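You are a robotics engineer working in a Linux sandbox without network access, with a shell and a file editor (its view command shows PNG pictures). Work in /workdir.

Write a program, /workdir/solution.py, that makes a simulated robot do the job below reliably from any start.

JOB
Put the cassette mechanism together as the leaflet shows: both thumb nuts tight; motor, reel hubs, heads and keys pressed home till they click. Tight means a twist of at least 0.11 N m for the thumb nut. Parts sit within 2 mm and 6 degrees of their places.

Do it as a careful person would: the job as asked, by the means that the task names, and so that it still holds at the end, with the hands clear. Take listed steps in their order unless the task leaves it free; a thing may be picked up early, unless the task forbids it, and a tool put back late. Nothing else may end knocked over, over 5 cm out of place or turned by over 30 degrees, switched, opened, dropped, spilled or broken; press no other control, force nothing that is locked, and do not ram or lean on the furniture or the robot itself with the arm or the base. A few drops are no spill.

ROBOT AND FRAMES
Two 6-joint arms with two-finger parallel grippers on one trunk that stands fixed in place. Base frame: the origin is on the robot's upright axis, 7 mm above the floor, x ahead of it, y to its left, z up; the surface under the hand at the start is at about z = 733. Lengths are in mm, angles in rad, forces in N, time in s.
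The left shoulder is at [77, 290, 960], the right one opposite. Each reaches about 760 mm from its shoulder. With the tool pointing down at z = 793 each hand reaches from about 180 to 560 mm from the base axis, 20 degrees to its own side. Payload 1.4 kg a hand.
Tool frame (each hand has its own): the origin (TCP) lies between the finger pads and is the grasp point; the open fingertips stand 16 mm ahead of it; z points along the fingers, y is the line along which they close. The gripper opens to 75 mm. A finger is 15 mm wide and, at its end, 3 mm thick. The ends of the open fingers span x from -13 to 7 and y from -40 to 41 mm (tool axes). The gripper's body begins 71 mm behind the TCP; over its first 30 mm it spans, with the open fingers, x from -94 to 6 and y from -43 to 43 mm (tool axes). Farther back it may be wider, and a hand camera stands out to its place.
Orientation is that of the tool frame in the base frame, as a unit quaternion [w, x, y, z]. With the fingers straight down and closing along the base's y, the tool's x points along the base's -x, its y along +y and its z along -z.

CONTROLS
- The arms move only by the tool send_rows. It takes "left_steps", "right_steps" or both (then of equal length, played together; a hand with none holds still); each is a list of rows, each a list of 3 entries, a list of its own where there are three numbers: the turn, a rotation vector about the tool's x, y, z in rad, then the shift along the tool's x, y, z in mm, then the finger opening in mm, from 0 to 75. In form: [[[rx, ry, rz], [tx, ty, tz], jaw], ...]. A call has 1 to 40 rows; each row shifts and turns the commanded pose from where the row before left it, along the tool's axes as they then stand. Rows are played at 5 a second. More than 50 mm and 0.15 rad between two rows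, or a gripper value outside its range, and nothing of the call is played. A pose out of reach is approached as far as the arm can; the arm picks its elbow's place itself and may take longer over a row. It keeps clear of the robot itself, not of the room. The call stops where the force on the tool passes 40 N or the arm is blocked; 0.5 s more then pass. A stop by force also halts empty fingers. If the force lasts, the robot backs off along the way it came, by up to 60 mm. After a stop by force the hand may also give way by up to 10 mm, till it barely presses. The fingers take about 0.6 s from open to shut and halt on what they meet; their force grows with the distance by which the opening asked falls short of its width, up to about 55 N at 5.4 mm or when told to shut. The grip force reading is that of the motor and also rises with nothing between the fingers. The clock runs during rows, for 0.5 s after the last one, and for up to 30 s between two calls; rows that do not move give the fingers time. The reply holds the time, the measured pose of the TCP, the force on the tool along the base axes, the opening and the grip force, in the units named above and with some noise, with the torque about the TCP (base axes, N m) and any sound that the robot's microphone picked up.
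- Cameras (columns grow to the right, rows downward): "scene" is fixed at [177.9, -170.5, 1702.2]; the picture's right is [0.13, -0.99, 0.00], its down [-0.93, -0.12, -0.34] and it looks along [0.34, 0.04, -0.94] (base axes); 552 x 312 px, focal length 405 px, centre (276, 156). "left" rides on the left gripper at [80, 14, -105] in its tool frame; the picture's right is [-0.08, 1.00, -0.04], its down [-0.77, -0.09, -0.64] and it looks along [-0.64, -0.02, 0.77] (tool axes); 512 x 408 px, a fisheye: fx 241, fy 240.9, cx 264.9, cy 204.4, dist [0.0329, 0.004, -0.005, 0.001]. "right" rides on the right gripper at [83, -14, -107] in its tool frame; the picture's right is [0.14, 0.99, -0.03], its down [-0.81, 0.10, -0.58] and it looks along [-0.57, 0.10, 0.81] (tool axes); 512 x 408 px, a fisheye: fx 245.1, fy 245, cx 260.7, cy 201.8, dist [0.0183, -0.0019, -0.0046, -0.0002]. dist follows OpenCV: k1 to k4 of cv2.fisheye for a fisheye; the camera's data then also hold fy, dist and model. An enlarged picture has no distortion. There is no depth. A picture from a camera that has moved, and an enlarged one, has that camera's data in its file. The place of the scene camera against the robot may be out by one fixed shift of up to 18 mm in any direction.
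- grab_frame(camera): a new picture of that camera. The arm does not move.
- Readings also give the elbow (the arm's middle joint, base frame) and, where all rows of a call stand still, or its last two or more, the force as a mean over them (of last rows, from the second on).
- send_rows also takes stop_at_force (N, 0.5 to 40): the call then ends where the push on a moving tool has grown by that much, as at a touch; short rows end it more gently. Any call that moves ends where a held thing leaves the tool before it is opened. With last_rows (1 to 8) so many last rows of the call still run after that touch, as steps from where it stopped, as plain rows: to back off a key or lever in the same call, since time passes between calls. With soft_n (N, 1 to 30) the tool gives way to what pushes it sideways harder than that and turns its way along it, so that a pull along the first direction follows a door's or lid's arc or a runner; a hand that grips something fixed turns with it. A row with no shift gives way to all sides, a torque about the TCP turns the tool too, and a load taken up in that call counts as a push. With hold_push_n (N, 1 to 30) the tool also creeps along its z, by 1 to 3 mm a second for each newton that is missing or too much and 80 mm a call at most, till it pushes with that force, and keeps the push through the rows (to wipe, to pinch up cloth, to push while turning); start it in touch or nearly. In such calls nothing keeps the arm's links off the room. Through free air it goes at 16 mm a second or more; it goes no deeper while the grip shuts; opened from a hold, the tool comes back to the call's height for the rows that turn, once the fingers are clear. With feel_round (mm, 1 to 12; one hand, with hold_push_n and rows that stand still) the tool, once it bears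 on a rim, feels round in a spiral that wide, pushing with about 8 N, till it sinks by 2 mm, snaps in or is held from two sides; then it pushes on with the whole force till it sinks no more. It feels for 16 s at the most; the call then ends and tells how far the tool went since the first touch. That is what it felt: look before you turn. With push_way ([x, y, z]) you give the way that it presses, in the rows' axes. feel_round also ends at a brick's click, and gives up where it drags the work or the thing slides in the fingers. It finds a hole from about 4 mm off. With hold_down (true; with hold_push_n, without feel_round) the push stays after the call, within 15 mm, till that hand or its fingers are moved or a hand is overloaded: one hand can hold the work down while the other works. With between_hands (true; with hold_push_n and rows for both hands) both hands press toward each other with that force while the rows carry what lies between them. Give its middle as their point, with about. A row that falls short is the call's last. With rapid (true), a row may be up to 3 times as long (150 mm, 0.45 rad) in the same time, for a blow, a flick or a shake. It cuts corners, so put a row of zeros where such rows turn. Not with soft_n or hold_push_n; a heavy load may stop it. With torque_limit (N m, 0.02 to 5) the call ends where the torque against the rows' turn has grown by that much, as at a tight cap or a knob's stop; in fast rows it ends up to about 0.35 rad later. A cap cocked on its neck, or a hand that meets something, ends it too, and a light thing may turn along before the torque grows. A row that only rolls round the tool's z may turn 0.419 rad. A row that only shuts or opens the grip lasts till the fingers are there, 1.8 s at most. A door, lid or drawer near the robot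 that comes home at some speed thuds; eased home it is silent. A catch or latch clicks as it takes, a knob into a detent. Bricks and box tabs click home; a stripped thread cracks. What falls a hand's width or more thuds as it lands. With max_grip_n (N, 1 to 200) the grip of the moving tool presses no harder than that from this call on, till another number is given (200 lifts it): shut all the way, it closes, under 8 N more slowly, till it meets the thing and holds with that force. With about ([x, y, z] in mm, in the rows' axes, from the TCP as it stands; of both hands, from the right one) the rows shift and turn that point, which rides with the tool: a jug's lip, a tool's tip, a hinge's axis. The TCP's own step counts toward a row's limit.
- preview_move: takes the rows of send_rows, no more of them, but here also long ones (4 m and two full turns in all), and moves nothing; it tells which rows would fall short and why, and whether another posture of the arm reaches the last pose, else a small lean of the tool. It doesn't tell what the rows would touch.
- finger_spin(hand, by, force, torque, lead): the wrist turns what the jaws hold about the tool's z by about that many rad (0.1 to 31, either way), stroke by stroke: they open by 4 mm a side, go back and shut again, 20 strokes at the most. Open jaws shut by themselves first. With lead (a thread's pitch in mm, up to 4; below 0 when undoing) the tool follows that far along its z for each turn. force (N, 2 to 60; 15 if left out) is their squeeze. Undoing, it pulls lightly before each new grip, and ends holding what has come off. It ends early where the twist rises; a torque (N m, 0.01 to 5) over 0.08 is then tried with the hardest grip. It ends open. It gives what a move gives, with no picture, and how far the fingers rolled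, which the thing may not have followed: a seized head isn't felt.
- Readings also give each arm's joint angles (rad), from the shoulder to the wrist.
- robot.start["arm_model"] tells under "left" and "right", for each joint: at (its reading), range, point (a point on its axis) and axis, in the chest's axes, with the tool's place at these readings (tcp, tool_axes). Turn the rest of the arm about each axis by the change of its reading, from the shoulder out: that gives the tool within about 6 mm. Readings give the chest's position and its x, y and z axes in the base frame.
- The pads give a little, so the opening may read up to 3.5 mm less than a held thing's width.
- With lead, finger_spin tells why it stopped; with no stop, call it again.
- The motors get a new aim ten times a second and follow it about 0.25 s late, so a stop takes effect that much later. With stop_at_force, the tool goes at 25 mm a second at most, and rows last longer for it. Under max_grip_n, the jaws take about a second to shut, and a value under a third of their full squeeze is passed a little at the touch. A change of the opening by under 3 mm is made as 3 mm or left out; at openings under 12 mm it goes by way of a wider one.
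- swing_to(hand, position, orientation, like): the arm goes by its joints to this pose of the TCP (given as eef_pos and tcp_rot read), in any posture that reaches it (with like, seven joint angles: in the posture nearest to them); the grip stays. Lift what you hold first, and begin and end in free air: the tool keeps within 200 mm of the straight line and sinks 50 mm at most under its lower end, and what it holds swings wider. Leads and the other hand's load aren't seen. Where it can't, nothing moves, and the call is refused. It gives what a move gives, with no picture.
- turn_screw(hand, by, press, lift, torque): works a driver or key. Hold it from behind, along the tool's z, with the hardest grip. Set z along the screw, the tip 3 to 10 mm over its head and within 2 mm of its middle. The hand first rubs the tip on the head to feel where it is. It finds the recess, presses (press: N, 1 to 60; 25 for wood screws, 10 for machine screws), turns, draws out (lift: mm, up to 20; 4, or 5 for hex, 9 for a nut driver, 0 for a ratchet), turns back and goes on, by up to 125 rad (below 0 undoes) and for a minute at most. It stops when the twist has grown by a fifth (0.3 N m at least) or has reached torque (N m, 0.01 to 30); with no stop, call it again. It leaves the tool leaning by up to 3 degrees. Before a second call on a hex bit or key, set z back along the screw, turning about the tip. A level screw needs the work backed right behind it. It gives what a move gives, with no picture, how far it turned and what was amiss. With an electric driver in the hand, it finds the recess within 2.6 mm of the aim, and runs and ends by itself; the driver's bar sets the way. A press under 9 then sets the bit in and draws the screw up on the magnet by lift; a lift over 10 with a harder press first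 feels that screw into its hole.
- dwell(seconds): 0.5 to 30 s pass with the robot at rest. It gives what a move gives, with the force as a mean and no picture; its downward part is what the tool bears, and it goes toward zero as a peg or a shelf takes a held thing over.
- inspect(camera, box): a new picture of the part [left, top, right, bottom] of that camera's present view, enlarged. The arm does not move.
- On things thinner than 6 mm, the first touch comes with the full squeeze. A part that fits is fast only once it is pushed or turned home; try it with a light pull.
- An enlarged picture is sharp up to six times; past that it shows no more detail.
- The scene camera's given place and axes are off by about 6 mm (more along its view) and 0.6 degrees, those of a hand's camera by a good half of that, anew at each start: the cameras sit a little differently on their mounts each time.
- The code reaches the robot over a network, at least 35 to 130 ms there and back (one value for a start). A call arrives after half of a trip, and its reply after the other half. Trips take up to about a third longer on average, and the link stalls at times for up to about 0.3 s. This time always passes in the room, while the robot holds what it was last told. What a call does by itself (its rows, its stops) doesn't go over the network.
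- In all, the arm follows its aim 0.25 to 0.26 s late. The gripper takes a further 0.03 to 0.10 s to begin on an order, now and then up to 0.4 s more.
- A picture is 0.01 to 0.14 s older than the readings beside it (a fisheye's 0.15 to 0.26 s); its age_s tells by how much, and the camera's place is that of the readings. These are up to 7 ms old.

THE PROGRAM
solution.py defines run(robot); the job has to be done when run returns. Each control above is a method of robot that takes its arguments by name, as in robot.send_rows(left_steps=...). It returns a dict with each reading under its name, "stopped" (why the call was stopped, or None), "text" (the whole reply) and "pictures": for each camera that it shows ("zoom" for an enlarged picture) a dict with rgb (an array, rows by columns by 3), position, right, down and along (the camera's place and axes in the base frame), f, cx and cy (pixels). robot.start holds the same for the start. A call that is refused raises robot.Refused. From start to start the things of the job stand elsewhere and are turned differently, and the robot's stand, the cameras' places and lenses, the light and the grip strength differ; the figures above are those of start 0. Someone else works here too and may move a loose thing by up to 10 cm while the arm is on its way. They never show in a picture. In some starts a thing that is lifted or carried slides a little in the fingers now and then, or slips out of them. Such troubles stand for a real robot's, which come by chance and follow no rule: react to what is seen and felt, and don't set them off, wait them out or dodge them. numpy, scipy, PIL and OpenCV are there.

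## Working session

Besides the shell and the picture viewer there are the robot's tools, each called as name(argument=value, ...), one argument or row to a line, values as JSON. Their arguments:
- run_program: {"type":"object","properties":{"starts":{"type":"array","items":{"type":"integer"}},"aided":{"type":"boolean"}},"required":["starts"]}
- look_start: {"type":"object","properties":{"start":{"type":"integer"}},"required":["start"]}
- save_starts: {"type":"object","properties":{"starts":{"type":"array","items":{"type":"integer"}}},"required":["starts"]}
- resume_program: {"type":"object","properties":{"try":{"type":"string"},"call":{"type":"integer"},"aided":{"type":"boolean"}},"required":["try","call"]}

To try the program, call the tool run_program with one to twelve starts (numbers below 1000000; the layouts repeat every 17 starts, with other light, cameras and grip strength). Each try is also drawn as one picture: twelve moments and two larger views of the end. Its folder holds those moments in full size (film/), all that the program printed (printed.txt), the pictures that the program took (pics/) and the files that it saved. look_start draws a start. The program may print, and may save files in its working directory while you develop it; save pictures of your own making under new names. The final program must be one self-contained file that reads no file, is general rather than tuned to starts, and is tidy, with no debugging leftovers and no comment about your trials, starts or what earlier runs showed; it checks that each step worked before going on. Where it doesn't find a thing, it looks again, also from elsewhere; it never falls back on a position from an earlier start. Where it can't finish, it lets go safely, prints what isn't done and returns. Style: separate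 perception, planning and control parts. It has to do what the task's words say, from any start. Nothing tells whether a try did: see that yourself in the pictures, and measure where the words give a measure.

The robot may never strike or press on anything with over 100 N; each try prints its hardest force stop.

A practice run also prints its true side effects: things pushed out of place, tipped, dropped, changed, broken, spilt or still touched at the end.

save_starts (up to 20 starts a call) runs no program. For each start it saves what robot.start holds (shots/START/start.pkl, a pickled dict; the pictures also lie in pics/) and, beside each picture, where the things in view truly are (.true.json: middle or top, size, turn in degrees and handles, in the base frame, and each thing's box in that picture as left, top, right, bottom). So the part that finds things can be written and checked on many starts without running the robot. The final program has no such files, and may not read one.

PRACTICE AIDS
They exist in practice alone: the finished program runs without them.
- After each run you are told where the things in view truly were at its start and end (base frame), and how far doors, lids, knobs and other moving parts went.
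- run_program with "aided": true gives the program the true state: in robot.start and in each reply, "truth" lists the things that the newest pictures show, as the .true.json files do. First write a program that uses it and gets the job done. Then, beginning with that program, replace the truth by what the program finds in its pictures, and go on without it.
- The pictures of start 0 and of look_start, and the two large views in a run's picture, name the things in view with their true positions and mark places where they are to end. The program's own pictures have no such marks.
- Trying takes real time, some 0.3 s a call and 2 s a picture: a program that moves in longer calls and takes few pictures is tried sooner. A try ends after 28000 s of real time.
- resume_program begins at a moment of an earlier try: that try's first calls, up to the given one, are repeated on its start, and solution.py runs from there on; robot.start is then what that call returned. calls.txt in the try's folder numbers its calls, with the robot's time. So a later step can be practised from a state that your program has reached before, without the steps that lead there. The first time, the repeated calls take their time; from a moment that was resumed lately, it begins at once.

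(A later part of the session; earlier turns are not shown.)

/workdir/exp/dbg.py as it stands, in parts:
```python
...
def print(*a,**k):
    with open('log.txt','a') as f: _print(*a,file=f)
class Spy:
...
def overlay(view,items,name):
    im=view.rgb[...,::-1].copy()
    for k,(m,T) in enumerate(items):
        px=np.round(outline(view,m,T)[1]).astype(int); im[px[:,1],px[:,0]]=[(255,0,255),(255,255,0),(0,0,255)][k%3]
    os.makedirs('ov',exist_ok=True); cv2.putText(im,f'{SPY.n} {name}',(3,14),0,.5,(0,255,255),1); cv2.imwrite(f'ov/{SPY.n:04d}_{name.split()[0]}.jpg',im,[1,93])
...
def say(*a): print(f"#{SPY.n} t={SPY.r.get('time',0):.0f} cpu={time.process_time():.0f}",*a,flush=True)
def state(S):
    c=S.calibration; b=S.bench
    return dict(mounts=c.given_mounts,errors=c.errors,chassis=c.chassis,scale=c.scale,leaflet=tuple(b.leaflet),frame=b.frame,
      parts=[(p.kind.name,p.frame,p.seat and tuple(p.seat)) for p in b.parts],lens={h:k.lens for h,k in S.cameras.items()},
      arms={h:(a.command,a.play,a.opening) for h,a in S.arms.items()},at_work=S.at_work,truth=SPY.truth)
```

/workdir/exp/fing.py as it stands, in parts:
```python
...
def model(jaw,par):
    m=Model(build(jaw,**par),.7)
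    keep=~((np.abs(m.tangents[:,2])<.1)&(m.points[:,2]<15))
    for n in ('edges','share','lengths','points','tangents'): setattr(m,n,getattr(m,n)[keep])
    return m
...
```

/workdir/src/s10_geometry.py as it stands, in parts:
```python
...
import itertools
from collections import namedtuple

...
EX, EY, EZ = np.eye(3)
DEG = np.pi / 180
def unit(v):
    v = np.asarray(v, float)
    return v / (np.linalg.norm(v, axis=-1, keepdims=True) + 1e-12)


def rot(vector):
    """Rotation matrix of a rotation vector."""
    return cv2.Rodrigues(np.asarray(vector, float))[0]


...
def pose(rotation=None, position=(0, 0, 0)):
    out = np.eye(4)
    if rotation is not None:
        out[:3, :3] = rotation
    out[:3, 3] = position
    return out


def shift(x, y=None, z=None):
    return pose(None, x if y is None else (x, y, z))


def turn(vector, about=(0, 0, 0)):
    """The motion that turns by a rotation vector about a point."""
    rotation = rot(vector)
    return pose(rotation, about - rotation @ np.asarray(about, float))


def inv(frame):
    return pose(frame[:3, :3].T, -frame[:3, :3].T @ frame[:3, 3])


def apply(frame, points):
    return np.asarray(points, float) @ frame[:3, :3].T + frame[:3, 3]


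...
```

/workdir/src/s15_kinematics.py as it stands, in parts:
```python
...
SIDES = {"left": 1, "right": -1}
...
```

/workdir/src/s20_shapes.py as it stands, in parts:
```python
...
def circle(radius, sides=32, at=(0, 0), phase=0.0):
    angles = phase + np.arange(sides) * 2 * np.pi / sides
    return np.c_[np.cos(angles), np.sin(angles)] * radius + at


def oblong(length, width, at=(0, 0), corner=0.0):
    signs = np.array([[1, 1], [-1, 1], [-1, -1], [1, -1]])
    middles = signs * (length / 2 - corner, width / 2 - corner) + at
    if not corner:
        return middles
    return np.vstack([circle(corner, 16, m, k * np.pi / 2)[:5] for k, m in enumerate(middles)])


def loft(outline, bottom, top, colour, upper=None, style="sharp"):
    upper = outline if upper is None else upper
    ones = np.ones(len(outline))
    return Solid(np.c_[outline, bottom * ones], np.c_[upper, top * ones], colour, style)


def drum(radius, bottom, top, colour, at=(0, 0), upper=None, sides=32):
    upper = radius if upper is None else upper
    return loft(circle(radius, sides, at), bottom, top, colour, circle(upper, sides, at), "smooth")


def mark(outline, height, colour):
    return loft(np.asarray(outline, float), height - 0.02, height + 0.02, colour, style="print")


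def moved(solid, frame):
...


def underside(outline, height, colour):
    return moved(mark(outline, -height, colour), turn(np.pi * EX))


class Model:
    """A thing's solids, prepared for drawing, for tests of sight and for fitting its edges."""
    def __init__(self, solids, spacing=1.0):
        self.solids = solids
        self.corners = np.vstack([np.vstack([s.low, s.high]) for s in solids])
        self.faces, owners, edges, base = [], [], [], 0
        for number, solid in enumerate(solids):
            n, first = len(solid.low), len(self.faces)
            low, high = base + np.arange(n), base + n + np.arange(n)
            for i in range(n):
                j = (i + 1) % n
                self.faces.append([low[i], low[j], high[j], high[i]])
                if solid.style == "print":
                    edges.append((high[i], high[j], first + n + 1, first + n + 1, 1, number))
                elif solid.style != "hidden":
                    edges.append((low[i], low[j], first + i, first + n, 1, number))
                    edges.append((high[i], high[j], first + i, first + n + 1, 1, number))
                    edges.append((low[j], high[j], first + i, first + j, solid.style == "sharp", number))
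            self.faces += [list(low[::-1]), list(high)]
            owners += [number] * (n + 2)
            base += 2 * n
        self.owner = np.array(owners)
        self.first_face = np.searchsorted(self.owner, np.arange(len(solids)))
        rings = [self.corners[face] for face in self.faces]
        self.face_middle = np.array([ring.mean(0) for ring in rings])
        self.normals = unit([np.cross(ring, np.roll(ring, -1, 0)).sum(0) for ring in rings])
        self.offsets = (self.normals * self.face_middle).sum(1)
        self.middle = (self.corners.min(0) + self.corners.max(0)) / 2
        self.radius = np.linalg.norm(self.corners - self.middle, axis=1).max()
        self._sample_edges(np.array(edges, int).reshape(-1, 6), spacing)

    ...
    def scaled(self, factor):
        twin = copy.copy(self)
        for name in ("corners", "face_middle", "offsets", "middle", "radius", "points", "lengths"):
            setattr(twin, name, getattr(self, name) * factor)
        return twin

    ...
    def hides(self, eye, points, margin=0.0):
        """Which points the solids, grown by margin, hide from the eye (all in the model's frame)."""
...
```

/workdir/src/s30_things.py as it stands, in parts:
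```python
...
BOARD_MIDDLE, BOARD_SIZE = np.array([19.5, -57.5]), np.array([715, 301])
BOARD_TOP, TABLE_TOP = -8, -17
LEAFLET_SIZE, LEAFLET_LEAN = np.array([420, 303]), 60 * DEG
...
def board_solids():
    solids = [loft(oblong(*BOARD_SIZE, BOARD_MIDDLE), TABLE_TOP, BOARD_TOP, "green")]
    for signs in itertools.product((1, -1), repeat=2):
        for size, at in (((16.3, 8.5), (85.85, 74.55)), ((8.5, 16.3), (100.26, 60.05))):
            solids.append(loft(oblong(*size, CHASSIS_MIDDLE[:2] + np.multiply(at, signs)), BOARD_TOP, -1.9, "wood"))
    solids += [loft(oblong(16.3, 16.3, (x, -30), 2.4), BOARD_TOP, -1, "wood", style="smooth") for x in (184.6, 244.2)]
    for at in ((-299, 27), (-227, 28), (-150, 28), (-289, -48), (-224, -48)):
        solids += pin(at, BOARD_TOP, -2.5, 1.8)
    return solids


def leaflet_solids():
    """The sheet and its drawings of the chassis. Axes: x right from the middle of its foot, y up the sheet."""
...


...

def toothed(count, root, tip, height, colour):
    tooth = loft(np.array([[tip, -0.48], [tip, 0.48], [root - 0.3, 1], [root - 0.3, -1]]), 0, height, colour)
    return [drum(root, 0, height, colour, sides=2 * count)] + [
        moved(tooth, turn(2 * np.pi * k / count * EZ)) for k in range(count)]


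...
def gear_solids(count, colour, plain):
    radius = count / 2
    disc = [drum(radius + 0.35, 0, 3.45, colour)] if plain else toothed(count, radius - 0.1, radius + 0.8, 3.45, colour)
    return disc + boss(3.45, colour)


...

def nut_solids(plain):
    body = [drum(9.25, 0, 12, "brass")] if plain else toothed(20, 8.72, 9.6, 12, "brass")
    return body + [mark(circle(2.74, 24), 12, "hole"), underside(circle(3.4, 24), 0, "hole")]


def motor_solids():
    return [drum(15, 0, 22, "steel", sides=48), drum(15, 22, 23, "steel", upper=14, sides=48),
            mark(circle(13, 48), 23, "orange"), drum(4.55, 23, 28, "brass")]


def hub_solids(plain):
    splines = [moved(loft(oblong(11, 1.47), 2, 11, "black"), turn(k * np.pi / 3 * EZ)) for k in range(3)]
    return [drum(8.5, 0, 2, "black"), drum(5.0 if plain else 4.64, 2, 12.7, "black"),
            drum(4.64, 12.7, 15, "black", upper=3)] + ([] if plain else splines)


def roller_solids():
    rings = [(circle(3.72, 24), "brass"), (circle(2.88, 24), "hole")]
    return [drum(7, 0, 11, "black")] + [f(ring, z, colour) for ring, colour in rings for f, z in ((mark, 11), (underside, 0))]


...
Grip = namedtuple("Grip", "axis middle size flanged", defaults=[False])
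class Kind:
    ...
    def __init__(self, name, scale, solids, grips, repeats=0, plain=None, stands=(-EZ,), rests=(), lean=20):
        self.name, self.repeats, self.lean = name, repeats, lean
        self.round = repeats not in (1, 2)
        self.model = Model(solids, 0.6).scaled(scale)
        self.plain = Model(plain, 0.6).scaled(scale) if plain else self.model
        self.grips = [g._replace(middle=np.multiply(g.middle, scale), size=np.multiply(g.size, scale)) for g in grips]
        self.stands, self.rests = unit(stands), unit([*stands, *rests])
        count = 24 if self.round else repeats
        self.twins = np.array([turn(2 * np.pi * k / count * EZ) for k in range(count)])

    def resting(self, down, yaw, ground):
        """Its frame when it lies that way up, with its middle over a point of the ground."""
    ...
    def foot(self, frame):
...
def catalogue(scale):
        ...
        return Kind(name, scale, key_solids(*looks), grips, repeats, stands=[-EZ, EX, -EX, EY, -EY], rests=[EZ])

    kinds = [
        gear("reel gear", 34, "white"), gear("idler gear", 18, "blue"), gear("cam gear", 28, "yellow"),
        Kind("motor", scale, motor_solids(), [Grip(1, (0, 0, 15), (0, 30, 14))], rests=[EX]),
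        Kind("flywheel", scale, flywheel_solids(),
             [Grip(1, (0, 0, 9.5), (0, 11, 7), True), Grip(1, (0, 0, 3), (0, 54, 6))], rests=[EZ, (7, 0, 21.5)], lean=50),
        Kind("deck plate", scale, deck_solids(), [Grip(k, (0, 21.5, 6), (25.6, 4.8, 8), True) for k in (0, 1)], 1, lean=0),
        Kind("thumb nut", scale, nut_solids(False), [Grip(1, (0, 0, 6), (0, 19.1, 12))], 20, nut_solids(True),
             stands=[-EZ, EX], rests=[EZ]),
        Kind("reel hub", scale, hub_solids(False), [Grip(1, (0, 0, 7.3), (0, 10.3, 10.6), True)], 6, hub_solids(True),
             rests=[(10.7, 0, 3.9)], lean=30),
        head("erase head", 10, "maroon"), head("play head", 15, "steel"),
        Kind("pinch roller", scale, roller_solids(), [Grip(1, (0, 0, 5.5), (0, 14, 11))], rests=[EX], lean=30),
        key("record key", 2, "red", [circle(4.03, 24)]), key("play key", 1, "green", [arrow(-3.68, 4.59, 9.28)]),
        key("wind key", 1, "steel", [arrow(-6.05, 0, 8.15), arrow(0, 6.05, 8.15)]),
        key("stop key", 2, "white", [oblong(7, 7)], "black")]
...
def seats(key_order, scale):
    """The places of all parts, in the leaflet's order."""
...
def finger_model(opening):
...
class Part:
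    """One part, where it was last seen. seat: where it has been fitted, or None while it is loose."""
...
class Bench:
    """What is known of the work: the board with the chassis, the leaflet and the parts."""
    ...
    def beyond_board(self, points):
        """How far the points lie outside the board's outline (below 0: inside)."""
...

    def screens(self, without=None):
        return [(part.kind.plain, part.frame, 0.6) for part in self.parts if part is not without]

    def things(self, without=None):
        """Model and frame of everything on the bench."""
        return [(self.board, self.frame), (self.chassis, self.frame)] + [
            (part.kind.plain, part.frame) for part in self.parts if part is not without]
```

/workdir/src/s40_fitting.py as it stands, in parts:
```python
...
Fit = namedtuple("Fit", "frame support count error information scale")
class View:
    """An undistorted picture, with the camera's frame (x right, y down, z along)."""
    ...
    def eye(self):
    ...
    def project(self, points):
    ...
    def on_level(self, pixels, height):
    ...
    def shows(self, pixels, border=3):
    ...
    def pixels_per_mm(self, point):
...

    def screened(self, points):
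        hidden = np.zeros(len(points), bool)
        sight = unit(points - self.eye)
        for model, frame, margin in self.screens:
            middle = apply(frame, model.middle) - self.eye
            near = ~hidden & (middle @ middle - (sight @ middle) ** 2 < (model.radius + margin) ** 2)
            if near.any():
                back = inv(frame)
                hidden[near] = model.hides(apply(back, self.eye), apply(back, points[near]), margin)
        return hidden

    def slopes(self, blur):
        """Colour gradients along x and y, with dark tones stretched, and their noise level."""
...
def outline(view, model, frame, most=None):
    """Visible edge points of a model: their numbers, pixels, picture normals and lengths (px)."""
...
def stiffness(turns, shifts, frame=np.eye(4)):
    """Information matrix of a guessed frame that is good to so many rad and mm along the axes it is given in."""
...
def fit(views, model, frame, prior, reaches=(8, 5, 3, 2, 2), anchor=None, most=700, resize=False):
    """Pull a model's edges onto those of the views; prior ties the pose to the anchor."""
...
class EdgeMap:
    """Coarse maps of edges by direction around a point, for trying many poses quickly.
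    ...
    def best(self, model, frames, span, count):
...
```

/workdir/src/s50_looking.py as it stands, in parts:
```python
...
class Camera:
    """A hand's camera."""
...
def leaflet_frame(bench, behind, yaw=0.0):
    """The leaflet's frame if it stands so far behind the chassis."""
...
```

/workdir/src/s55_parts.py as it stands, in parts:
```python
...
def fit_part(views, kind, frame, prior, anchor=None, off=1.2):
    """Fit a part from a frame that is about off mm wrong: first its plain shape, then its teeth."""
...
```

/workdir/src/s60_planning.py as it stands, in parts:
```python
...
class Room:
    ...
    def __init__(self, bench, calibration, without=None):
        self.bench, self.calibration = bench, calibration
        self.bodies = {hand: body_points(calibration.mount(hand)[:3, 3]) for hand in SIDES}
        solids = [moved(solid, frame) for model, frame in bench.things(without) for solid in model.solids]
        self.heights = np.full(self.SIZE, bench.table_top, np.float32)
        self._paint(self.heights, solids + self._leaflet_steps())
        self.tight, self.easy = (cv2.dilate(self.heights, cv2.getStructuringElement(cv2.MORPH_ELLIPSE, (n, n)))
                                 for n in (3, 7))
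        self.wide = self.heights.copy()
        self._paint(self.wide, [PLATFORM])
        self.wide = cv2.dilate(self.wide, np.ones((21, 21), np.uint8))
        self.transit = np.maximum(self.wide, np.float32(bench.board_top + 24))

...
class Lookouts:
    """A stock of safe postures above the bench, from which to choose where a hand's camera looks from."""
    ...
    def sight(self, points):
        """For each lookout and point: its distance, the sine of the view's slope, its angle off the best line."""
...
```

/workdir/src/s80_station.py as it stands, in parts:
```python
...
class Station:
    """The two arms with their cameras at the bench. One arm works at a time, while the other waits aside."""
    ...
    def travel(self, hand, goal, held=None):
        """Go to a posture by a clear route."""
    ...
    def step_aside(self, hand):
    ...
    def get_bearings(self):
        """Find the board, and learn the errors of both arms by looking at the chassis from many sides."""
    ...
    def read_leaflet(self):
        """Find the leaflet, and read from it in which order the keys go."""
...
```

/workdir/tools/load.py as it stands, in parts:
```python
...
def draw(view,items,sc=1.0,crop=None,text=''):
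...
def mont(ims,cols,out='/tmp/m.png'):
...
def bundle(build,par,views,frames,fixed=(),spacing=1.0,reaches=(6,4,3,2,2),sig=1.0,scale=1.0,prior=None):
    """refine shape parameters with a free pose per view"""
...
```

View /tmp/m.png

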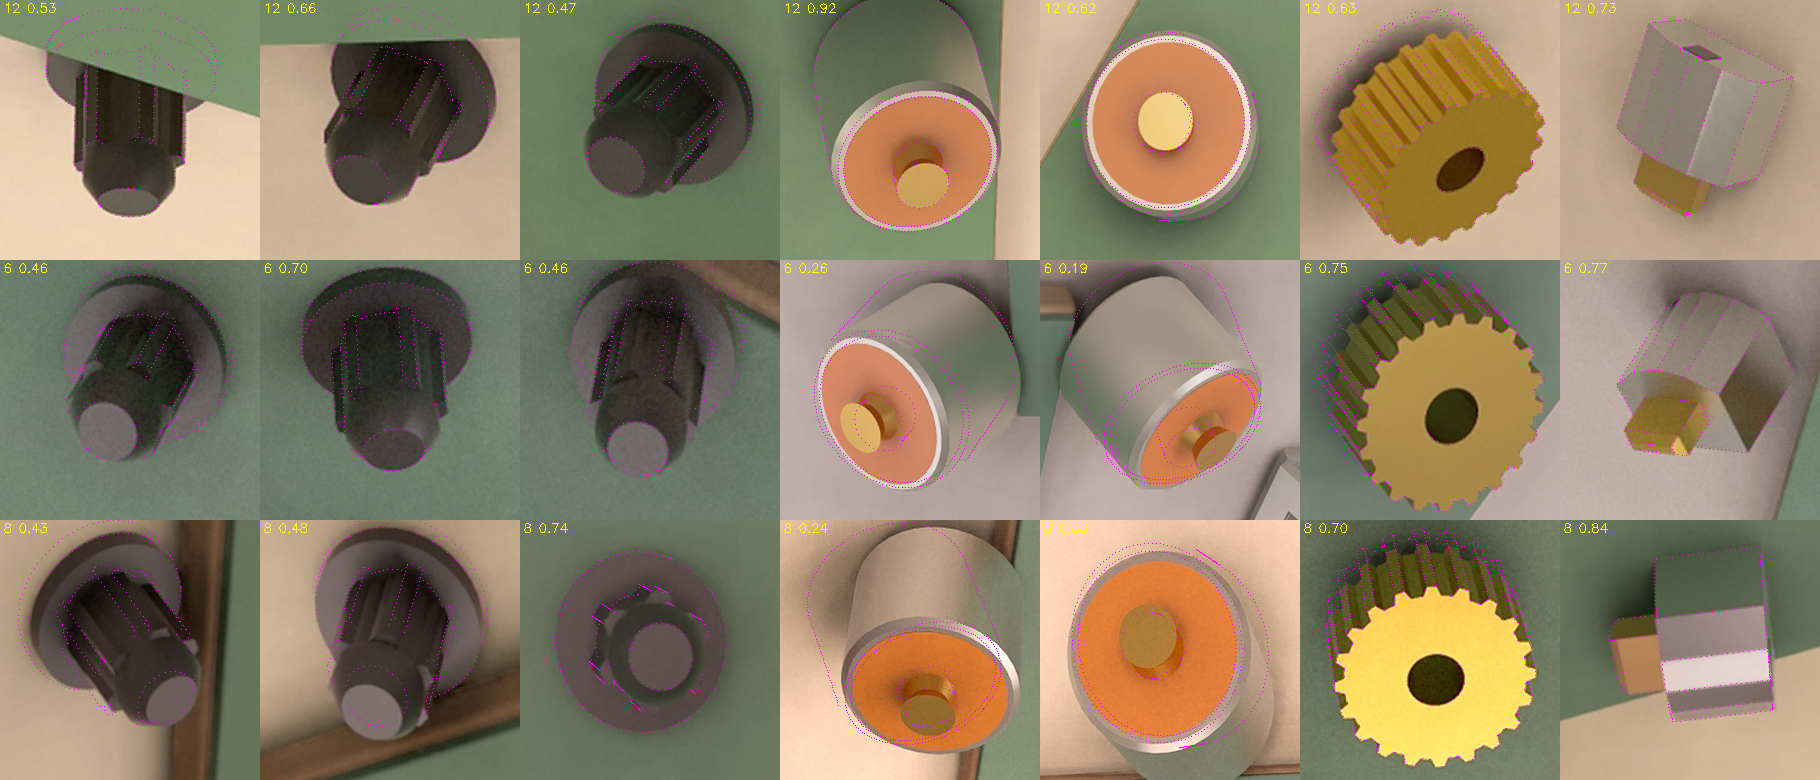

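```bash
cd /workdir; cat > /tmp/b.py <<'E'
exec(open('/workdir/tools/load.py').read())
def nut(root,tip,w0,w1,b,hole,rc):
    tooth=loft(np.array([[tip,-w1],[tip,w1],[root-.3,w0],[root-.3,-w0]]),b,12,'b')
    return [drum(root,b,12,'b',sides=40)]+[moved(tooth,turn(2*np.pi*k/20*EZ)) for k in range(20)]+[mark(circle(hole,24),12,'k'),drum(rc,0,b,'b')]
def motor(h,r2,h2,ro,rs,rw,hw,rp,top,rb,hb): return [drum(rb,0,hb,'s',upper=15,sides=48),drum(15,hb,h,'s',sides=48),drum(15,h,h2,'s',upper=r2,sides=48),mark(circle(ro,48),h2,'o'),drum(rs,h2,hw,'b',upper=rw),drum(rw,hw,top,'b',upper=rp)]
def hub(hf,r,h,rt,top,rs,ws,hs):
    sp=loft(oblong(2*rs,ws),hf,hs,'k',style='smooth')
    return [drum(8.5,0,hf,'k'),drum(r,hf,h,'k'),drum(r,h,top,'k',upper=rt)]+[moved(sp,turn(k*np.pi/3*EZ)) for k in range(3)]
P={'thumb nut':(nut,dict(root=8.72,tip=9.6,w0=1,w1=.6,b=1.5,hole=2.74,rc=5.5),('tip',)),'drive motor':(motor,dict(h=22,r2=14,h2=23,ro=13,rs=4.5,rw=3.3,hw=25.5,rp=4.5,top=28.5,rb=14,hb=1),('top',)),
'reel hub':(hub,dict(hf=2,r=4.64,h=12.7,rt=3,top=15,rs=5.5,ws=1.47,hs=11),())}
N={'drive motor':'motor'}; D={}
for s in (12,6,8):
    L=pickle.load(open(f'data/009_start{s}.pkl','rb')); sc=L[0]['cal']['scale']; K=catalogue(sc)
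    for e in L:
        if e['tag'] not in P: continue
        k=K[N.get(e['tag'],e['tag'])]; v=View(e['pic'],e['frame']); em=EdgeMap(v,e['at'],.9)
        H=[pose(rot(t*DEG*np.array([np.cos(y*DEG),np.sin(y*DEG),0])),e['at'])@shift(-k.model.middle) for t,y in [(0,0)]+([(t,y) for t in(12,24) for y in range(0,360,30)] if 'motor' in k.name else [])]
        f=max((fit_part([v],k,T,stiffness((.1,.1,.2),10,T)) for _,T in em.best(k.plain,H,30,3)),key=lambda f:f.support); v._slopes={}
        if f.support>.45: D.setdefault(e['tag'],[]).append((v,f.frame,sc))
    del L
ims=[]
for n,(b,par,fx) in P.items():
    V,F,S=zip(*D[n]); par,F=bundle(b,par,V,F,fx,.5,(10,8,6,4,3,2,2),1.,S); M=Model(b(**par),.4)
    print(np.sort([fit([v],M.scaled(s),T,stiffness(.05,10),(2,)).support for v,T,s in zip(V,F,S)]))
    sl=[-unit(T[:3,3]-v.eye)@T[:3,2] for v,T in zip(V,F)]
    for k in np.argsort(sl)[[0,1,2,3,-5]]:
        m=M.scaled(S[k]); V[k].rgb=(255*(V[k].rgb/255.)**.7).astype(np.uint8); ims.append(draw(V[k],[(m,F[k])],320/(2.2*m.radius*V[k].pixels_per_mm(F[k][:3,3])),(V[k].project(apply(F[k],m.middle)),320),n))
    for v in V: v._slopes={}
mont(ims,5)
E
python3 /tmp/b.py
```

```text
root=8.72, w0=0.84, w1=0.44, b=1.90, hole=2.74, rc=5.50(±1.00)
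[0.51 0.67 0.7  0.7  0.71 0.71 0.71 0.72 0.72 0.72 0.72 0.73 0.73 0.76 0.76 0.77 0.77 0.77 0.78 0.78 0.78 0.78 0.78 0.79 0.8  0.8  0.81 0.81 0.82 0.82 0.82 0.88 0.88
 0.88 0.89 0.89]
h=22.33, r2=14.00, h2=23.51, ro=13.00, rs=4.46, rw=3.27, hw=25.80(±0.07), rp=4.56, rb=14.45, hb=0.64(±0.09)
[0.54 0.7  0.8  0.82 0.83 0.85 0.85 0.86 0.87 0.88 0.92 0.92 0.93 0.95 0.95 0.97 0.98]
hf=1.95, r=4.63, h=12.81, rt=3.01, top=15.04, rs=5.47, ws=1.87, hs=10.99
[0.44 0.45 0.47 0.48 0.5  0.5  0.51 0.51 0.55 0.61 0.62 0.63 0.67 0.71 0.72 0.72 0.72 0.72 0.74 0.75 0.76 0.78 0.78 0.83 0.83 0.84 0.86 0.86 0.86 0.86]
```

View /tmp/m.png

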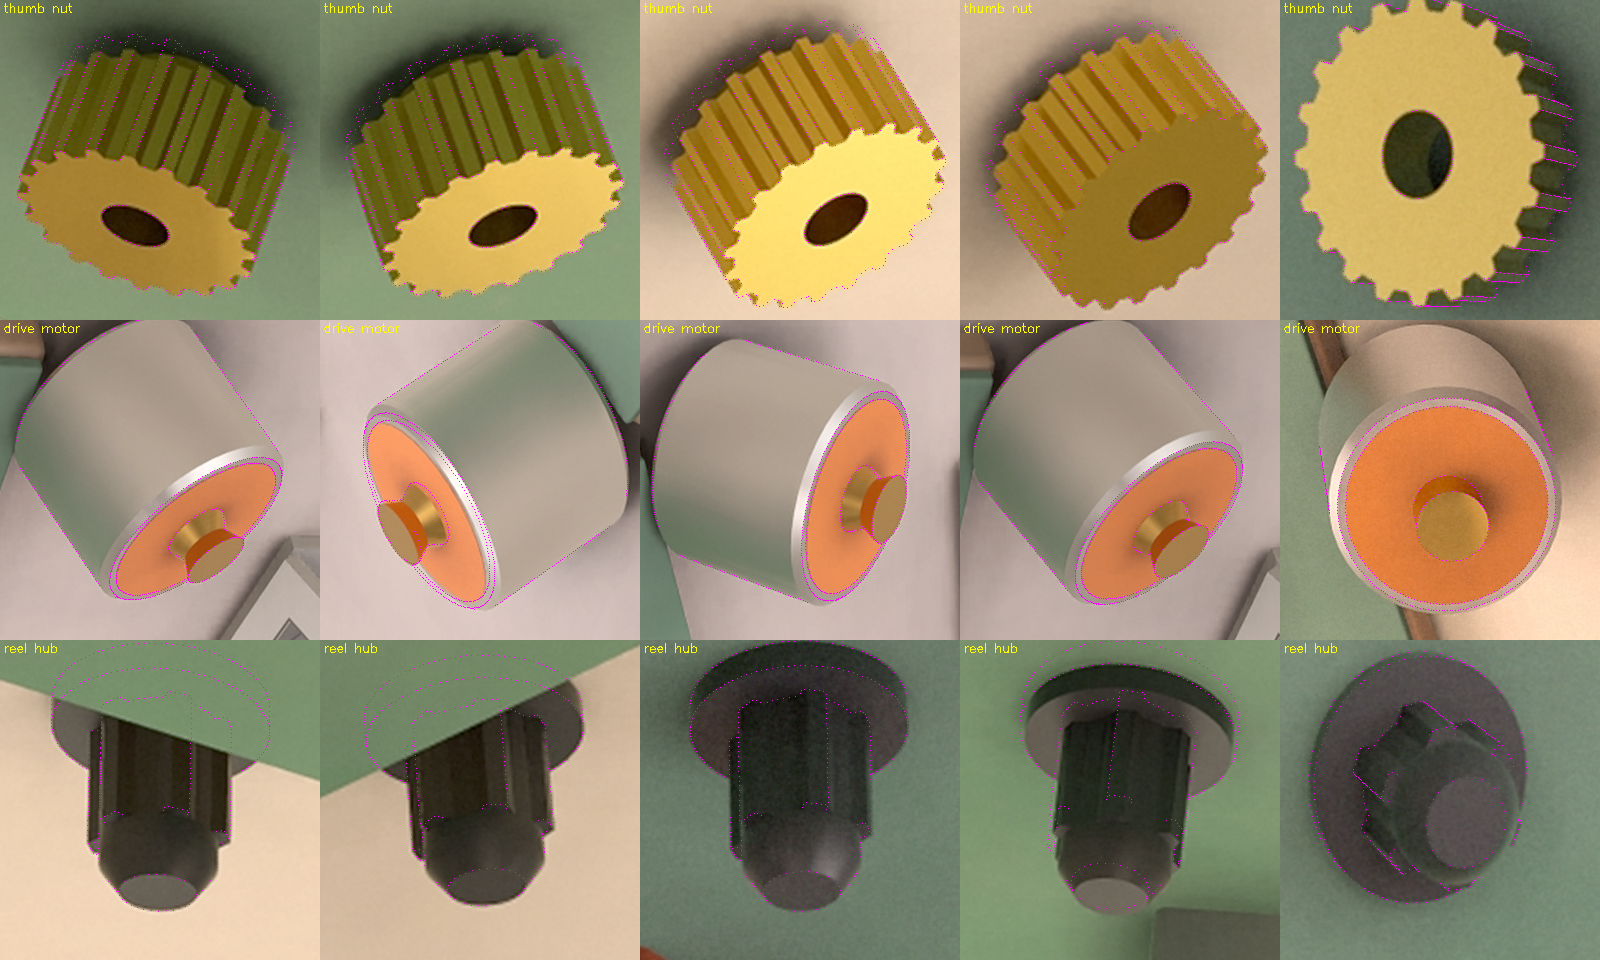

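```bash
cd /workdir; python3 - <<'E'
p='src/s30_things.py'; s=open(p).read()
a=s.index('def nut_solids'); b=s.index('def roller_solids')
s=s[:a]+'''def nut_solids(plain):
    knurl = [drum(9.25, 4, 12, "brass")] if plain else toothed(20, 8.72, 9.6, 4, 12, "brass")
    return knurl + [drum(6, 0, 4, "brass"), mark(circle(2.74, 24), 12, "hole"), underside(circle(3.4, 24), 0, "hole")]


def motor_solids():
    return [drum(15, 0, 22.2, "steel", sides=48), drum(15, 22.2, 23.4, "steel", upper=14, sides=48),
            mark(circle(13, 48), 23.4, "orange"), drum(4.5, 23.4, 25.8, "brass", upper=3.25),
            drum(3.25, 25.8, 28.4, "brass", upper=4.55)]


def hub_solids(plain):
    spline = loft(oblong(10.95, 1.87), 2, 11, "black", style="smooth")
    splines = [] if plain else [moved(spline, turn(k * np.pi / 3 * EZ)) for k in range(3)]
    return [drum(8.5, 0, 2, "black"), drum(5.1 if plain else 4.63, 2, 11, "black"), drum(4.63, 11, 12.8, "black"),
            drum(4.63, 12.8, 15, "black", upper=3)] + splines


'''+s[b:]
s=s.replace('''def toothed(count, root, tip, height, colour):
    tooth = loft(np.array([[tip, -0.48], [tip, 0.48], [root - 0.3, 1], [root - 0.3, -1]]), 0, height, colour)
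    return [drum(root, 0, height, colour, sides=2 * count)]''','''def toothed(count, root, tip, bottom, top, colour):
    tooth = loft(np.array([[tip, -0.47], [tip, 0.47], [root - 0.3, 0.95], [root - 0.3, -0.95]]), bottom, top, colour)
    return [drum(root, bottom, top, colour, sides=2 * count)]''').replace("radius + 0.8, 3.45, colour)","radius + 0.8, 0, 3.45, colour)")
s=s.replace("Grip(1, (0, 0, 6), (0, 19.1, 12))","Grip(1, (0, 0, 8), (0, 19.1, 8))")
open(p,'w').write(s)
E
sed -i "s/b=1.5,hole/b=4,hole/" /tmp/b.py; python3 /tmp/b.py
```

```text
root=8.73, w0=0.90, w1=0.43, b=3.23, hole=2.74, rc=4.78
[0.78 0.78 0.79 0.8  0.81 0.81 0.81 0.81 0.81 0.81 0.82 0.82 0.83 0.85 0.86 0.87 0.87 0.87 0.87 0.87 0.88 0.88 0.89 0.89 0.89 0.89 0.89 0.9  0.9  0.9  0.91 0.91 0.91]
h=22.36, r2=14.01, h2=23.52, ro=13.01, rs=4.46, rw=3.26, hw=25.78(±0.08), rp=4.56, rb=14.52, hb=0.58(±0.10)
[0.62 0.65 0.7  0.77 0.81 0.81 0.83 0.85 0.86 0.86 0.86 0.87 0.92 0.92 0.93 0.95 0.97]
hf=1.95, r=4.63, h=12.74, rt=3.01, top=14.99, rs=5.47, ws=1.89, hs=10.93
[0.48 0.49 0.51 0.51 0.54 0.55 0.61 0.62 0.67 0.67 0.7  0.71 0.72 0.72 0.72 0.72 0.74 0.75 0.76 0.78 0.79 0.8  0.81 0.83 0.83 0.83 0.84 0.85 0.86 0.86 0.86 0.88]
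```

```bash
cd /workdir; python3 - <<'E'
p='src/s30_things.py'; s=open(p).read()
s=s.replace('drum(9.25, 4, 12, "brass")] if plain else toothed(20, 8.72, 9.6, 4, 12','drum(9.25, 3.2, 12, "brass")] if plain else toothed(20, 8.72, 9.6, 3.2, 12').replace('drum(6, 0, 4, "brass")','drum(5, 0, 3.2, "brass")').replace("(0, 0, 8), (0, 19.1, 8)","(0, 0, 7.6), (0, 19.1, 8.8)")
s=s.replace('''    solids = [loft(oblong(*BOARD_SIZE, BOARD_MIDDLE), TABLE_TOP, BOARD_TOP, "green")]
''','''    solids = [loft(oblong(*BOARD_SIZE, BOARD_MIDDLE), TABLE_TOP, BOARD_TOP, "green"),
              loft(oblong(90, 32, (-210, -148)), BOARD_TOP, 2, "wood")]
''')
s=s.replace('''    def screens(self, without=None):
        return [(part.kind.plain, part.frame, 0.6) for part in self.parts if part is not without]

''','''    def floors(self, point, radius):
        """The heights of the broad surfaces that lie within radius of a point."""
        ring = apply(inv(self.frame), np.insert(circle(radius, 8, point[:2]), 2, 0, 1))[:, :2] / self.scale
        tops = np.full(len(ring), float(TABLE_TOP))
        for solid in self.board.solids[:2] + self.chassis.solids[:1]:
            tops[((ring > solid.high.min(0)[:2]) & (ring < solid.high.max(0)[:2])).all(1)] = solid.high[0, 2]
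        return self.frame[2, 3] + self.scale * np.unique(tops)

''')
s=s.replace('''        """Model and frame of everything on the bench."""
        return [(self.board, self.frame), (self.chassis, self.frame)] + [
            (part.kind.plain, part.frame) for part in self.parts if part is not without]
''','''        """Model and frame of everything on the bench, but for one part or the chassis."""
        return [(model, self.frame) for model in (self.board, self.chassis) if model is not without] + [
            (part.kind.plain, part.frame) for part in self.parts if part is not without]
''')
s=s.replace('''        self.round = repeats not in (1, 2)
''','''        self.round, self.colour = repeats not in (1, 2), solids[0].colour
''')
open(p,'w').write(s)

p='src/s40_fitting.py'; s=open(p).read()
s=s.replace('''    def screened(self, points):''','''    def among(self, things, point, radius):
        """The same view, screened by those solids of the things that may hide something near a point."""
        twin = copy.copy(self)
        twin.screens = list(self.screens)
        spot, reach = self.project(point), radius * self.pixels_per_mm(point)
        for model, frame in things:
            near = [solid._replace(style="hidden") for solid, hull in zip(model.solids, self.hulls(model, frame))
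                    if solid.style != "print" and cv2.pointPolygonTest(hull, tuple(spot), True) > -1.3 * reach]
            if near:
                twin.screens.append((Model(near).scaled(model.scale), frame, 0.0))
        return twin

    def hulls(self, model, frame):
        """The outlines of a model's solids in the picture."""
        pixels = np.clip(self.project(apply(frame, model.corners)), -1e5, 1e5).round().astype(np.int32)
        return [cv2.convexHull(own) for own in np.split(pixels, np.cumsum([2 * len(s.low) for s in model.solids])[:-1])]

    def covered(self, things):
        """A mask of the pixels that the things cover."""
        mask = np.zeros(self.rgb.shape[:2], np.uint8)
        for model, frame, *_ in things:
            for hull in self.hulls(model, frame):
                cv2.fillConvexPoly(mask, hull, 1)
        return mask

    def screened(self, points):''')
open(p,'w').write(s)
p='src/s20_shapes.py'; s=open(p).read()
s=s.replace("        self.solids = solids\n","        self.solids, self.scale = solids, 1.0  # the solids themselves stay at full size\n")
s=s.replace('''for name in ("corners", "face_middle",''','''for name in ("scale", "corners", "face_middle",''')
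open(p,'w').write(s)
p='src/s60_planning.py'; s=open(p).read()
s=s.replace("solids = [moved(solid, frame) for model, frame in bench.things(without) for solid in model.solids]","""solids = [moved(solid, frame * (model.scale, model.scale, model.scale, 1))
                  for model, frame in bench.things(without) for solid in model.solids]""")
open(p,'w').write(s)
E
cat >> src/s55_parts.py <<'E'
# What the parts' colours may look like: least and most of log(red / green), log(blue / green), log(brightness).
COLOURS = {"white": ((-0.2, -0.4, 4.5), (0.3, 0.2, 6)), "steel": ((-0.3, -0.6, 3.8), (0.6, 0.2, 6)),
           "black": ((-0.3, -0.6, 2), (0.3, 0.2, 4.4)), "yellow": ((0, -2, 4), (0.5, -0.55, 6)),
           "brass": ((-0.1, -2, 3.5), (0.55, -0.3, 6)), "blue": ((-1, 0.1, 3), (0, 1, 6)),
           "red": ((0.45, -1, 3), (2, 0.4, 6)), "green": ((-1.5, -1, 3), (-0.25, 0, 6)),
           "maroon": ((0.25, -1.1, 3), (0.9, 0.1, 5))}


def colour_misfit(view, kind, frame):
    """How far the colour seen where the part would be lies outside what it may be."""
    pixels = view.rgb[view.covered([(kind.plain, frame)]) > view.covered(view.screens[:1])]
    if len(pixels) < 20:
        return 1.0
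    red, green, blue = np.log(np.median(pixels, 0) + 10.0)
    seen = np.array([red - green, blue - green, (red + green + blue) / 3])
    return np.linalg.norm(seen - np.clip(seen, *COLOURS[kind.colour]))


def unexplained_spots(view, bench):
    """Points where the picture shows something compact that isn't known yet, the plainest first."""
    across, down, noise = view.slopes(0.9)
    xx, xy, yy = (across * across).sum(2), (across * down).sum(2), (down * down).sum(2)
    leaflet = Model(leaflet_solids()[:1], 99).scaled(bench.leaflet.scale), bench.leaflet.frame
    known = view.covered([view.screens[0], leaflet] + bench.things()[2:])
    for model in (bench.board, bench.chassis):
        column, row = outline(view, model, bench.frame)[1].round().astype(int).T
        known[row, column] = 1
    known |= (view.rgb.max(2) < 8)
    weight = (1 - cv2.dilate(known, cv2.getStructuringElement(cv2.MORPH_ELLIPSE, (9, 9)))) / (xx + yy + 60 * noise ** 2)
    xx, xy, yy = (cv2.GaussianBlur(term * weight, (0, 0), 8) for term in (xx, xy, yy))
    roundness = (xx + yy) / 2 - np.hypot((xx - yy) / 2, xy)
    peaks = np.argwhere((roundness > 0.025) & (roundness == cv2.dilate(roundness, np.ones((15, 15), np.uint8))))
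    peaks = peaks[np.argsort(-roundness[tuple(peaks.T)])]
    return view.on_level(peaks[:, ::-1], bench.board_top + 3)


def guesses_at(bench, kind, eye, spot, unusual):
    """Frames in which a part may lie on the line of sight to a spot: the usual ways, or all others."""
    usual = len(kind.stands) if "head" in kind.name else 1
    floors = bench.floors(spot, kind.model.radius + 8)
    slope = unit([bench.beyond_board(spot + axis) - bench.beyond_board(spot) for axis in np.eye(3)])
    lies = [(down, floor, 0) for down in (kind.rests[usual:] if unusual else kind.rests[:usual]) for floor in floors]
    if unusual and len(floors) > 1:
        lies += [(down, floors[0], degrees) for down in kind.rests[:usual] for degrees in (13, 26, 39)]
    frames = []
    for down, floor, degrees in lies:
        for yaw in [0] if kind.round and abs(down[2]) > 0.99 else np.arange(0, 360, 8 if kind.model.radius > 40 else 15):
            frame = turn(degrees * DEG * np.cross(EZ, slope)) @ kind.resting(down, yaw * DEG, np.zeros(3))
            middle = apply(frame, kind.model.middle)
            height = floor + middle[2] - kind.foot(frame)
            frames.append(shift(eye + (spot - eye) * (height - eye[2]) / (spot[2] - eye[2]) - middle) @ frame)
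    return frames


def recognise(view, bench, spot, kinds):
    """The part of one of these kinds that the view shows at a spot, or None."""
    view = view.among(bench.things(), spot, 45)
    maps, best = {}, (0, None, None)
    for unusual in (False, True):
        guesses = []
        for kind in kinds:
            cell = 2.2 if kind.model.radius > 40 else 1.0
            edges = maps[cell] = maps.get(cell) or EdgeMap(view, spot, cell)
            span = int((0.7 * kind.model.radius + 5) / cell)
            guesses += [(score - colour_misfit(view, kind, frame), kind, frame)
                        for score, frame in edges.best(kind.plain, guesses_at(bench, kind, view.eye, spot, unusual), span, 4)]
        for _, kind, frame in sorted(guesses, key=lambda guess: -guess[0])[:7]:
            tilt = 0.15 if unusual else 0.03
            result = fit_part([view], kind, frame, stiffness((tilt, tilt, 0.2), (6, 6, 3), frame), off=2)
            if result.count > 12:
                best = max(best, (result.support - colour_misfit(view, kind, result.frame), kind, result.frame),
                           key=lambda option: option[0])
        if best[0] > 0.72:
            break
    return Part(*best[1:]) if best[0] > 0.5 else None


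E
cat >> src/s80_station.py <<'E'
E
python3 - <<'E'
p='/workdir/src/s80_station.py'; s=open(p).read().rstrip('\n')+'\n'
s+='''
    def missing(self, names):
        """The kinds of which fewer parts are known than are named."""
        short = Counter(names) - Counter(part.kind.name for part in self.bench.parts)
        return [self.bench.kinds[name] for name in short]

    def search(self, names, near=None, looks=24):
        """Look over the bench, first near a point, till all the parts named are known."""
        bench = self.bench
        grid = np.stack(np.meshgrid(np.arange(-540, 541, 24), np.arange(-264, 313, 24), [BOARD_TOP]), -1).reshape(-1, 3)
        cells = apply(bench.frame, bench.scale * (grid + np.r_[BOARD_MIDDLE, 0]))
        cells = cells[cells[:, 0] > 150]
        chance = np.exp(-np.maximum(bench.beyond_board(cells) - 50, 0) / 25)
        on_leaflet = apply(inv(bench.leaflet.frame), cells)
        chance *= (np.abs(on_leaflet[:, 0]) > LEAFLET_SIZE[0] / 2) | (on_leaflet[:, 2] > 0)
        if near is not None:
            chance *= 0.02 + np.exp(-(np.linalg.norm(cells - near, axis=1) / 110) ** 2)
        covers, tried = {}, []
        for hand, lookouts in self.lookouts.items():
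            distance, slope, off = lookouts.sight(cells)
            covers[hand] = ((distance < 380) & (off < 0.5)) * np.clip((slope - 0.5) / 0.25, 0, 1).astype(np.float32)
        for _ in range(looks):
            if not self.missing(names):
                return
            gains = {hand: covers[hand] @ chance * (1 if hand in self.at_work else 0.6) for hand in SIDES}
            hand = max(gains, key=lambda hand: gains[hand].max())
            lookouts, best = self.lookouts[hand], gains[hand].argmax()
            self.arms[hand].opening = 75
            self.travel(hand, lookouts.joints[best])
            view = self.cameras[hand].view(apply(self.cameras[hand].frame, 100 * Lookouts.BEST_SIGHT), 62)
            self._inspect_spots(hand, view, names, tried)
            chance *= 1 - 0.92 * covers[hand][best] * (view.shows(view.project(cells), 15) & ~view.screened(cells))
            covers[hand][np.linalg.norm(lookouts.cameras[:, :3, 3] - view.eye, axis=1) < 70] *= 0.6

    def _inspect_spots(self, hand, view, names, tried):
        """Look closely at what a wide view shows that isn't known yet."""
        bench = self.bench
        for spot in unexplained_spots(view, bench)[:16]:
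            kinds, ray = self.missing(names), spot - view.eye
            if (not kinds or np.linalg.norm(ray) > 440 or unit(ray)[2] > -0.5 or bench.beyond_board(spot) > 190
                    or sum(np.linalg.norm(spot - other) < 10 for other in tried) > 2
                    or any(part.kind.plain.hides(*apply(inv(part.frame), [view.eye]), apply(inv(part.frame), [spot + ray]), 2)[0]
                           for part in bench.parts)):
                continue
            part = recognise(view, bench, spot, [kind for kind in kinds if kind.model.radius > 40]) or recognise(
                self.cameras[hand].view(spot, 42), bench, spot, [kind for kind in kinds if kind.model.radius <= 40])
            if part and all(np.linalg.norm(part.middle - other.middle) > 8 for other in bench.parts):
                bench.parts.append(part)
            else:
                tried.append(spot)


'''
open(p,'w').write(s)
E
sed -i 's/^from collections import namedtuple/from collections import Counter, namedtuple/' src/s10_geometry.py
cat >> exp/dbg.py <<'E'
TN={'motor':'drive motor'}
def truth_off(name,mid):
    L=SPY.truth.get(TN.get(name,name+' cap'*('key' in name)),[])
    if not L: return None
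    t=min(L,key=lambda t:np.linalg.norm(mid-t['centre'])); return mid-t['centre'],t['tilt']
def keep(name,**k):
    os.makedirs('dump',exist_ok=True)
    for a,v in k.items():
        if isinstance(v,View): k[a]=dict(png=cv2.imencode('.png',v.rgb)[1],f=v.focal,cx=v.centre[0]+.5,cy=v.centre[1]+.5,frame=v.frame,width=getattr(v,'width',75),tool=getattr(v,'tool',None))
    pickle.dump(k,open(f'dump/{SPY.n:04d}_{name}.pkl','wb'))
def wrap_fn(name):
    def deco(f):
        old=globals()[name]; globals()[name]=lambda *a,**k: f(old,*a,**k)
    return deco
def wrap_m(cls,name):
    def deco(f):
        old=getattr(cls,name); setattr(cls,name,lambda *a,**k: f(old,*a,**k))
    return deco
@wrap_m(Camera,'view')
def _(old,s,*a):
    v=old(s,*a); v.width=s.arm.width; v.tool=s.arm.tool; return v
@wrap_fn('unexplained_spots')
def _(old,v,b):
    sp=old(v,b); w=copy.copy(v); w.rgb=v.rgb.copy()
    for k,p in enumerate(v.project(sp).astype(int)): cv2.circle(w.rgb,tuple(map(int,p)),14,(255,0,0),1); cv2.putText(w.rgb,str(k),(int(p[0])+12,int(p[1])-8),0,.4,(255,0,0),1)
    overlay(w,[],'tile'); keep('tile',view=v,parts=[(p.kind.name,p.frame) for p in b.parts]); say('tile',len(sp)); return sp
@wrap_fn('recognise')
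def _(old,v,b,spot,kinds):
    if not kinds: return None
    p=old(v,b,spot,kinds)
    if p or kinds[0].name!='deck plate':
        keep('spot',view=v,spot=spot,kinds=[k.name for k in kinds],parts=[(q.kind.name,q.frame) for q in b.parts],got=p and (p.kind.name,p.frame))
        sup=p and round(fit([v.among(b.things(),spot,45)],p.kind.model,p.frame,stiffness(.01,1),(2,)).support,2)
        overlay(v,[(p.kind.model,p.frame)] if p else [],f'spot {p and p.kind.name} {sup}')
        say('  spot',spot.round(),*((p.kind.name,sup,'up',p.frame[2,:3],truth_off(p.kind.name,p.middle)) if p else ()))
    return p
E
cat > exp/e8.py <<'E'
def run(robot):
    global SPY
    SPY=Spy(robot); S=Station(SPY)
    S.get_bearings(); c=S.calibration; say(c.chassis[:3,3],c.scale,SPY.truth['deck plate'][0]['size'][0]/130)
    order=S.read_leaflet(); say(order)
    names=[s.kind for s in seats(order,1)]
    S.search(names)
    for h in list(S.at_work): S.step_aside(h)
    say('done; missing',[k.name for k in S.missing(names)])
    pickle.dump(dict(state(S),order=order,calls=SPY.n),open('state.pkl','wb'))
E
cat > /tmp/a.py <<'E'
exec(open('/workdir/tools/fake.py').read())
L=pickle.load(open(f'data/009_start6.pkl','rb')); c=L[0]['cal']; b=Bench(c['chassis'],c['scale']); b.leaflet=Fit(leaflet_frame(b,170),0,0,0,None,1.)
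ims=[]
for e in [e for e in L if e['tag']=='tile'][:8]:
    v=View(e['pic'],e['frame']); T=e['frame']@inv(c['mount'][e['hand']]); v.screens=[(finger_model(75),T,.8),(Camera.BODY,T,0)]
    t=time.time(); sp=unexplained_spots(v,b); print(len(sp),time.time()-t); im=v.rgb[...,::-1].copy()
    for k,p in enumerate(v.project(sp).astype(int)): cv2.circle(im,tuple(map(int,p)),14,(0,0,255),1); cv2.putText(im,str(k),(int(p[0])+12,int(p[1])-8),0,.4,(0,0,255),1)
    ims.append(cv2.resize(im,None,fx=.85,fy=.85))
mont(ims,4)
for e in [e for e in L if 'at' in e and e['tag']!='chassis'][::6]:
    v=View(e['pic'],e['frame']); T=e['frame']@inv(c['mount'][e['hand']]); v.screens=[(finger_model(75),T,.8),(Camera.BODY,T,0)]
    t=time.time(); p=recognise(v,b,e['at'],list(b.kinds.values())); print(e['tag'],p and (p.kind.name,p.middle-e['at'],p.frame[2,:3]),round(time.time()-t,2))
E
python3 /tmp/a.py
```

```text
65 0.04713702201843262
67 0.04461550712585449
73 0.04447531700134277
58 0.044241905212402344
69 0.04386401176452637
33 0.04507708549499512
45 0.0452578067779541
61 0.044721364974975586
cam gear ('cam gear', array([-3.36,  0.66, -2.7 ]), array([-0., -0.,  1.])) 0.55
idler gear ('idler gear', array([ 2.69,  2.45, -3.78]), array([ 0., -0.,  1.])) 0.75
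reel gear ('reel gear', array([ 0.08,  1.53, -4.01]), array([-0.,  0.,  1.])) 0.51
deck plate ('deck plate', array([-25.46, -23.3 , -23.45]), array([ 0.  , -0.01,  1.  ])) 0.6
thumb nut ('thumb nut', array([-2.63,  1.76, -0.54]), array([-0.01,  0.02,  1.  ])) 0.67
reel gear ('reel gear', array([-0.7 ,  2.81, -4.85]), array([-0.,  0.,  1.])) 0.81
flywheel ('flywheel', array([ -1.13,   1.43, -12.92]), array([-0.26,  0.03, -0.97])) 2.23
drive motor ('motor', array([ 0.68,  4.33, -7.97]), array([-0.35, -0.05,  0.93])) 2.52
play head ('play head', array([-1.92, -2.83, -8.19]), array([-0.01,  0.02, -1.  ])) 2.41
wind key cap ('wind key', array([-1.43, -0.91, -6.29]), array([0., 0., 1.])) 0.62
record key cap ('record key', array([-0.46, -2.87, -7.71]), array([0.01, 0.01, 1.  ])) 0.48
reel hub ('reel hub', array([ 0.1 , -1.96, -7.67]), array([-0.,  0.,  1.])) 1.47
play key cap ('play key', array([-0.31, -0.77, -8.06]), array([0.01, 0.  , 1.  ])) 0.43
reel hub ('reel hub', array([ 0.1 ,  0.45, -5.17]), array([-0.,  0.,  1.])) 0.61
thumb nut ('thumb nut', array([-0.14,  0.39, -2.62]), array([-0.  , -0.01,  1.  ])) 0.49
pinch roller ('pinch roller', array([ 0.04,  1.47, -4.2 ]), array([-0.  ,  0.01,  1.  ])) 0.56
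erase head ('deck plate', array([ 14.16, -17.12, -15.67]), array([0.  , 0.02, 1.  ])) 0.62
```

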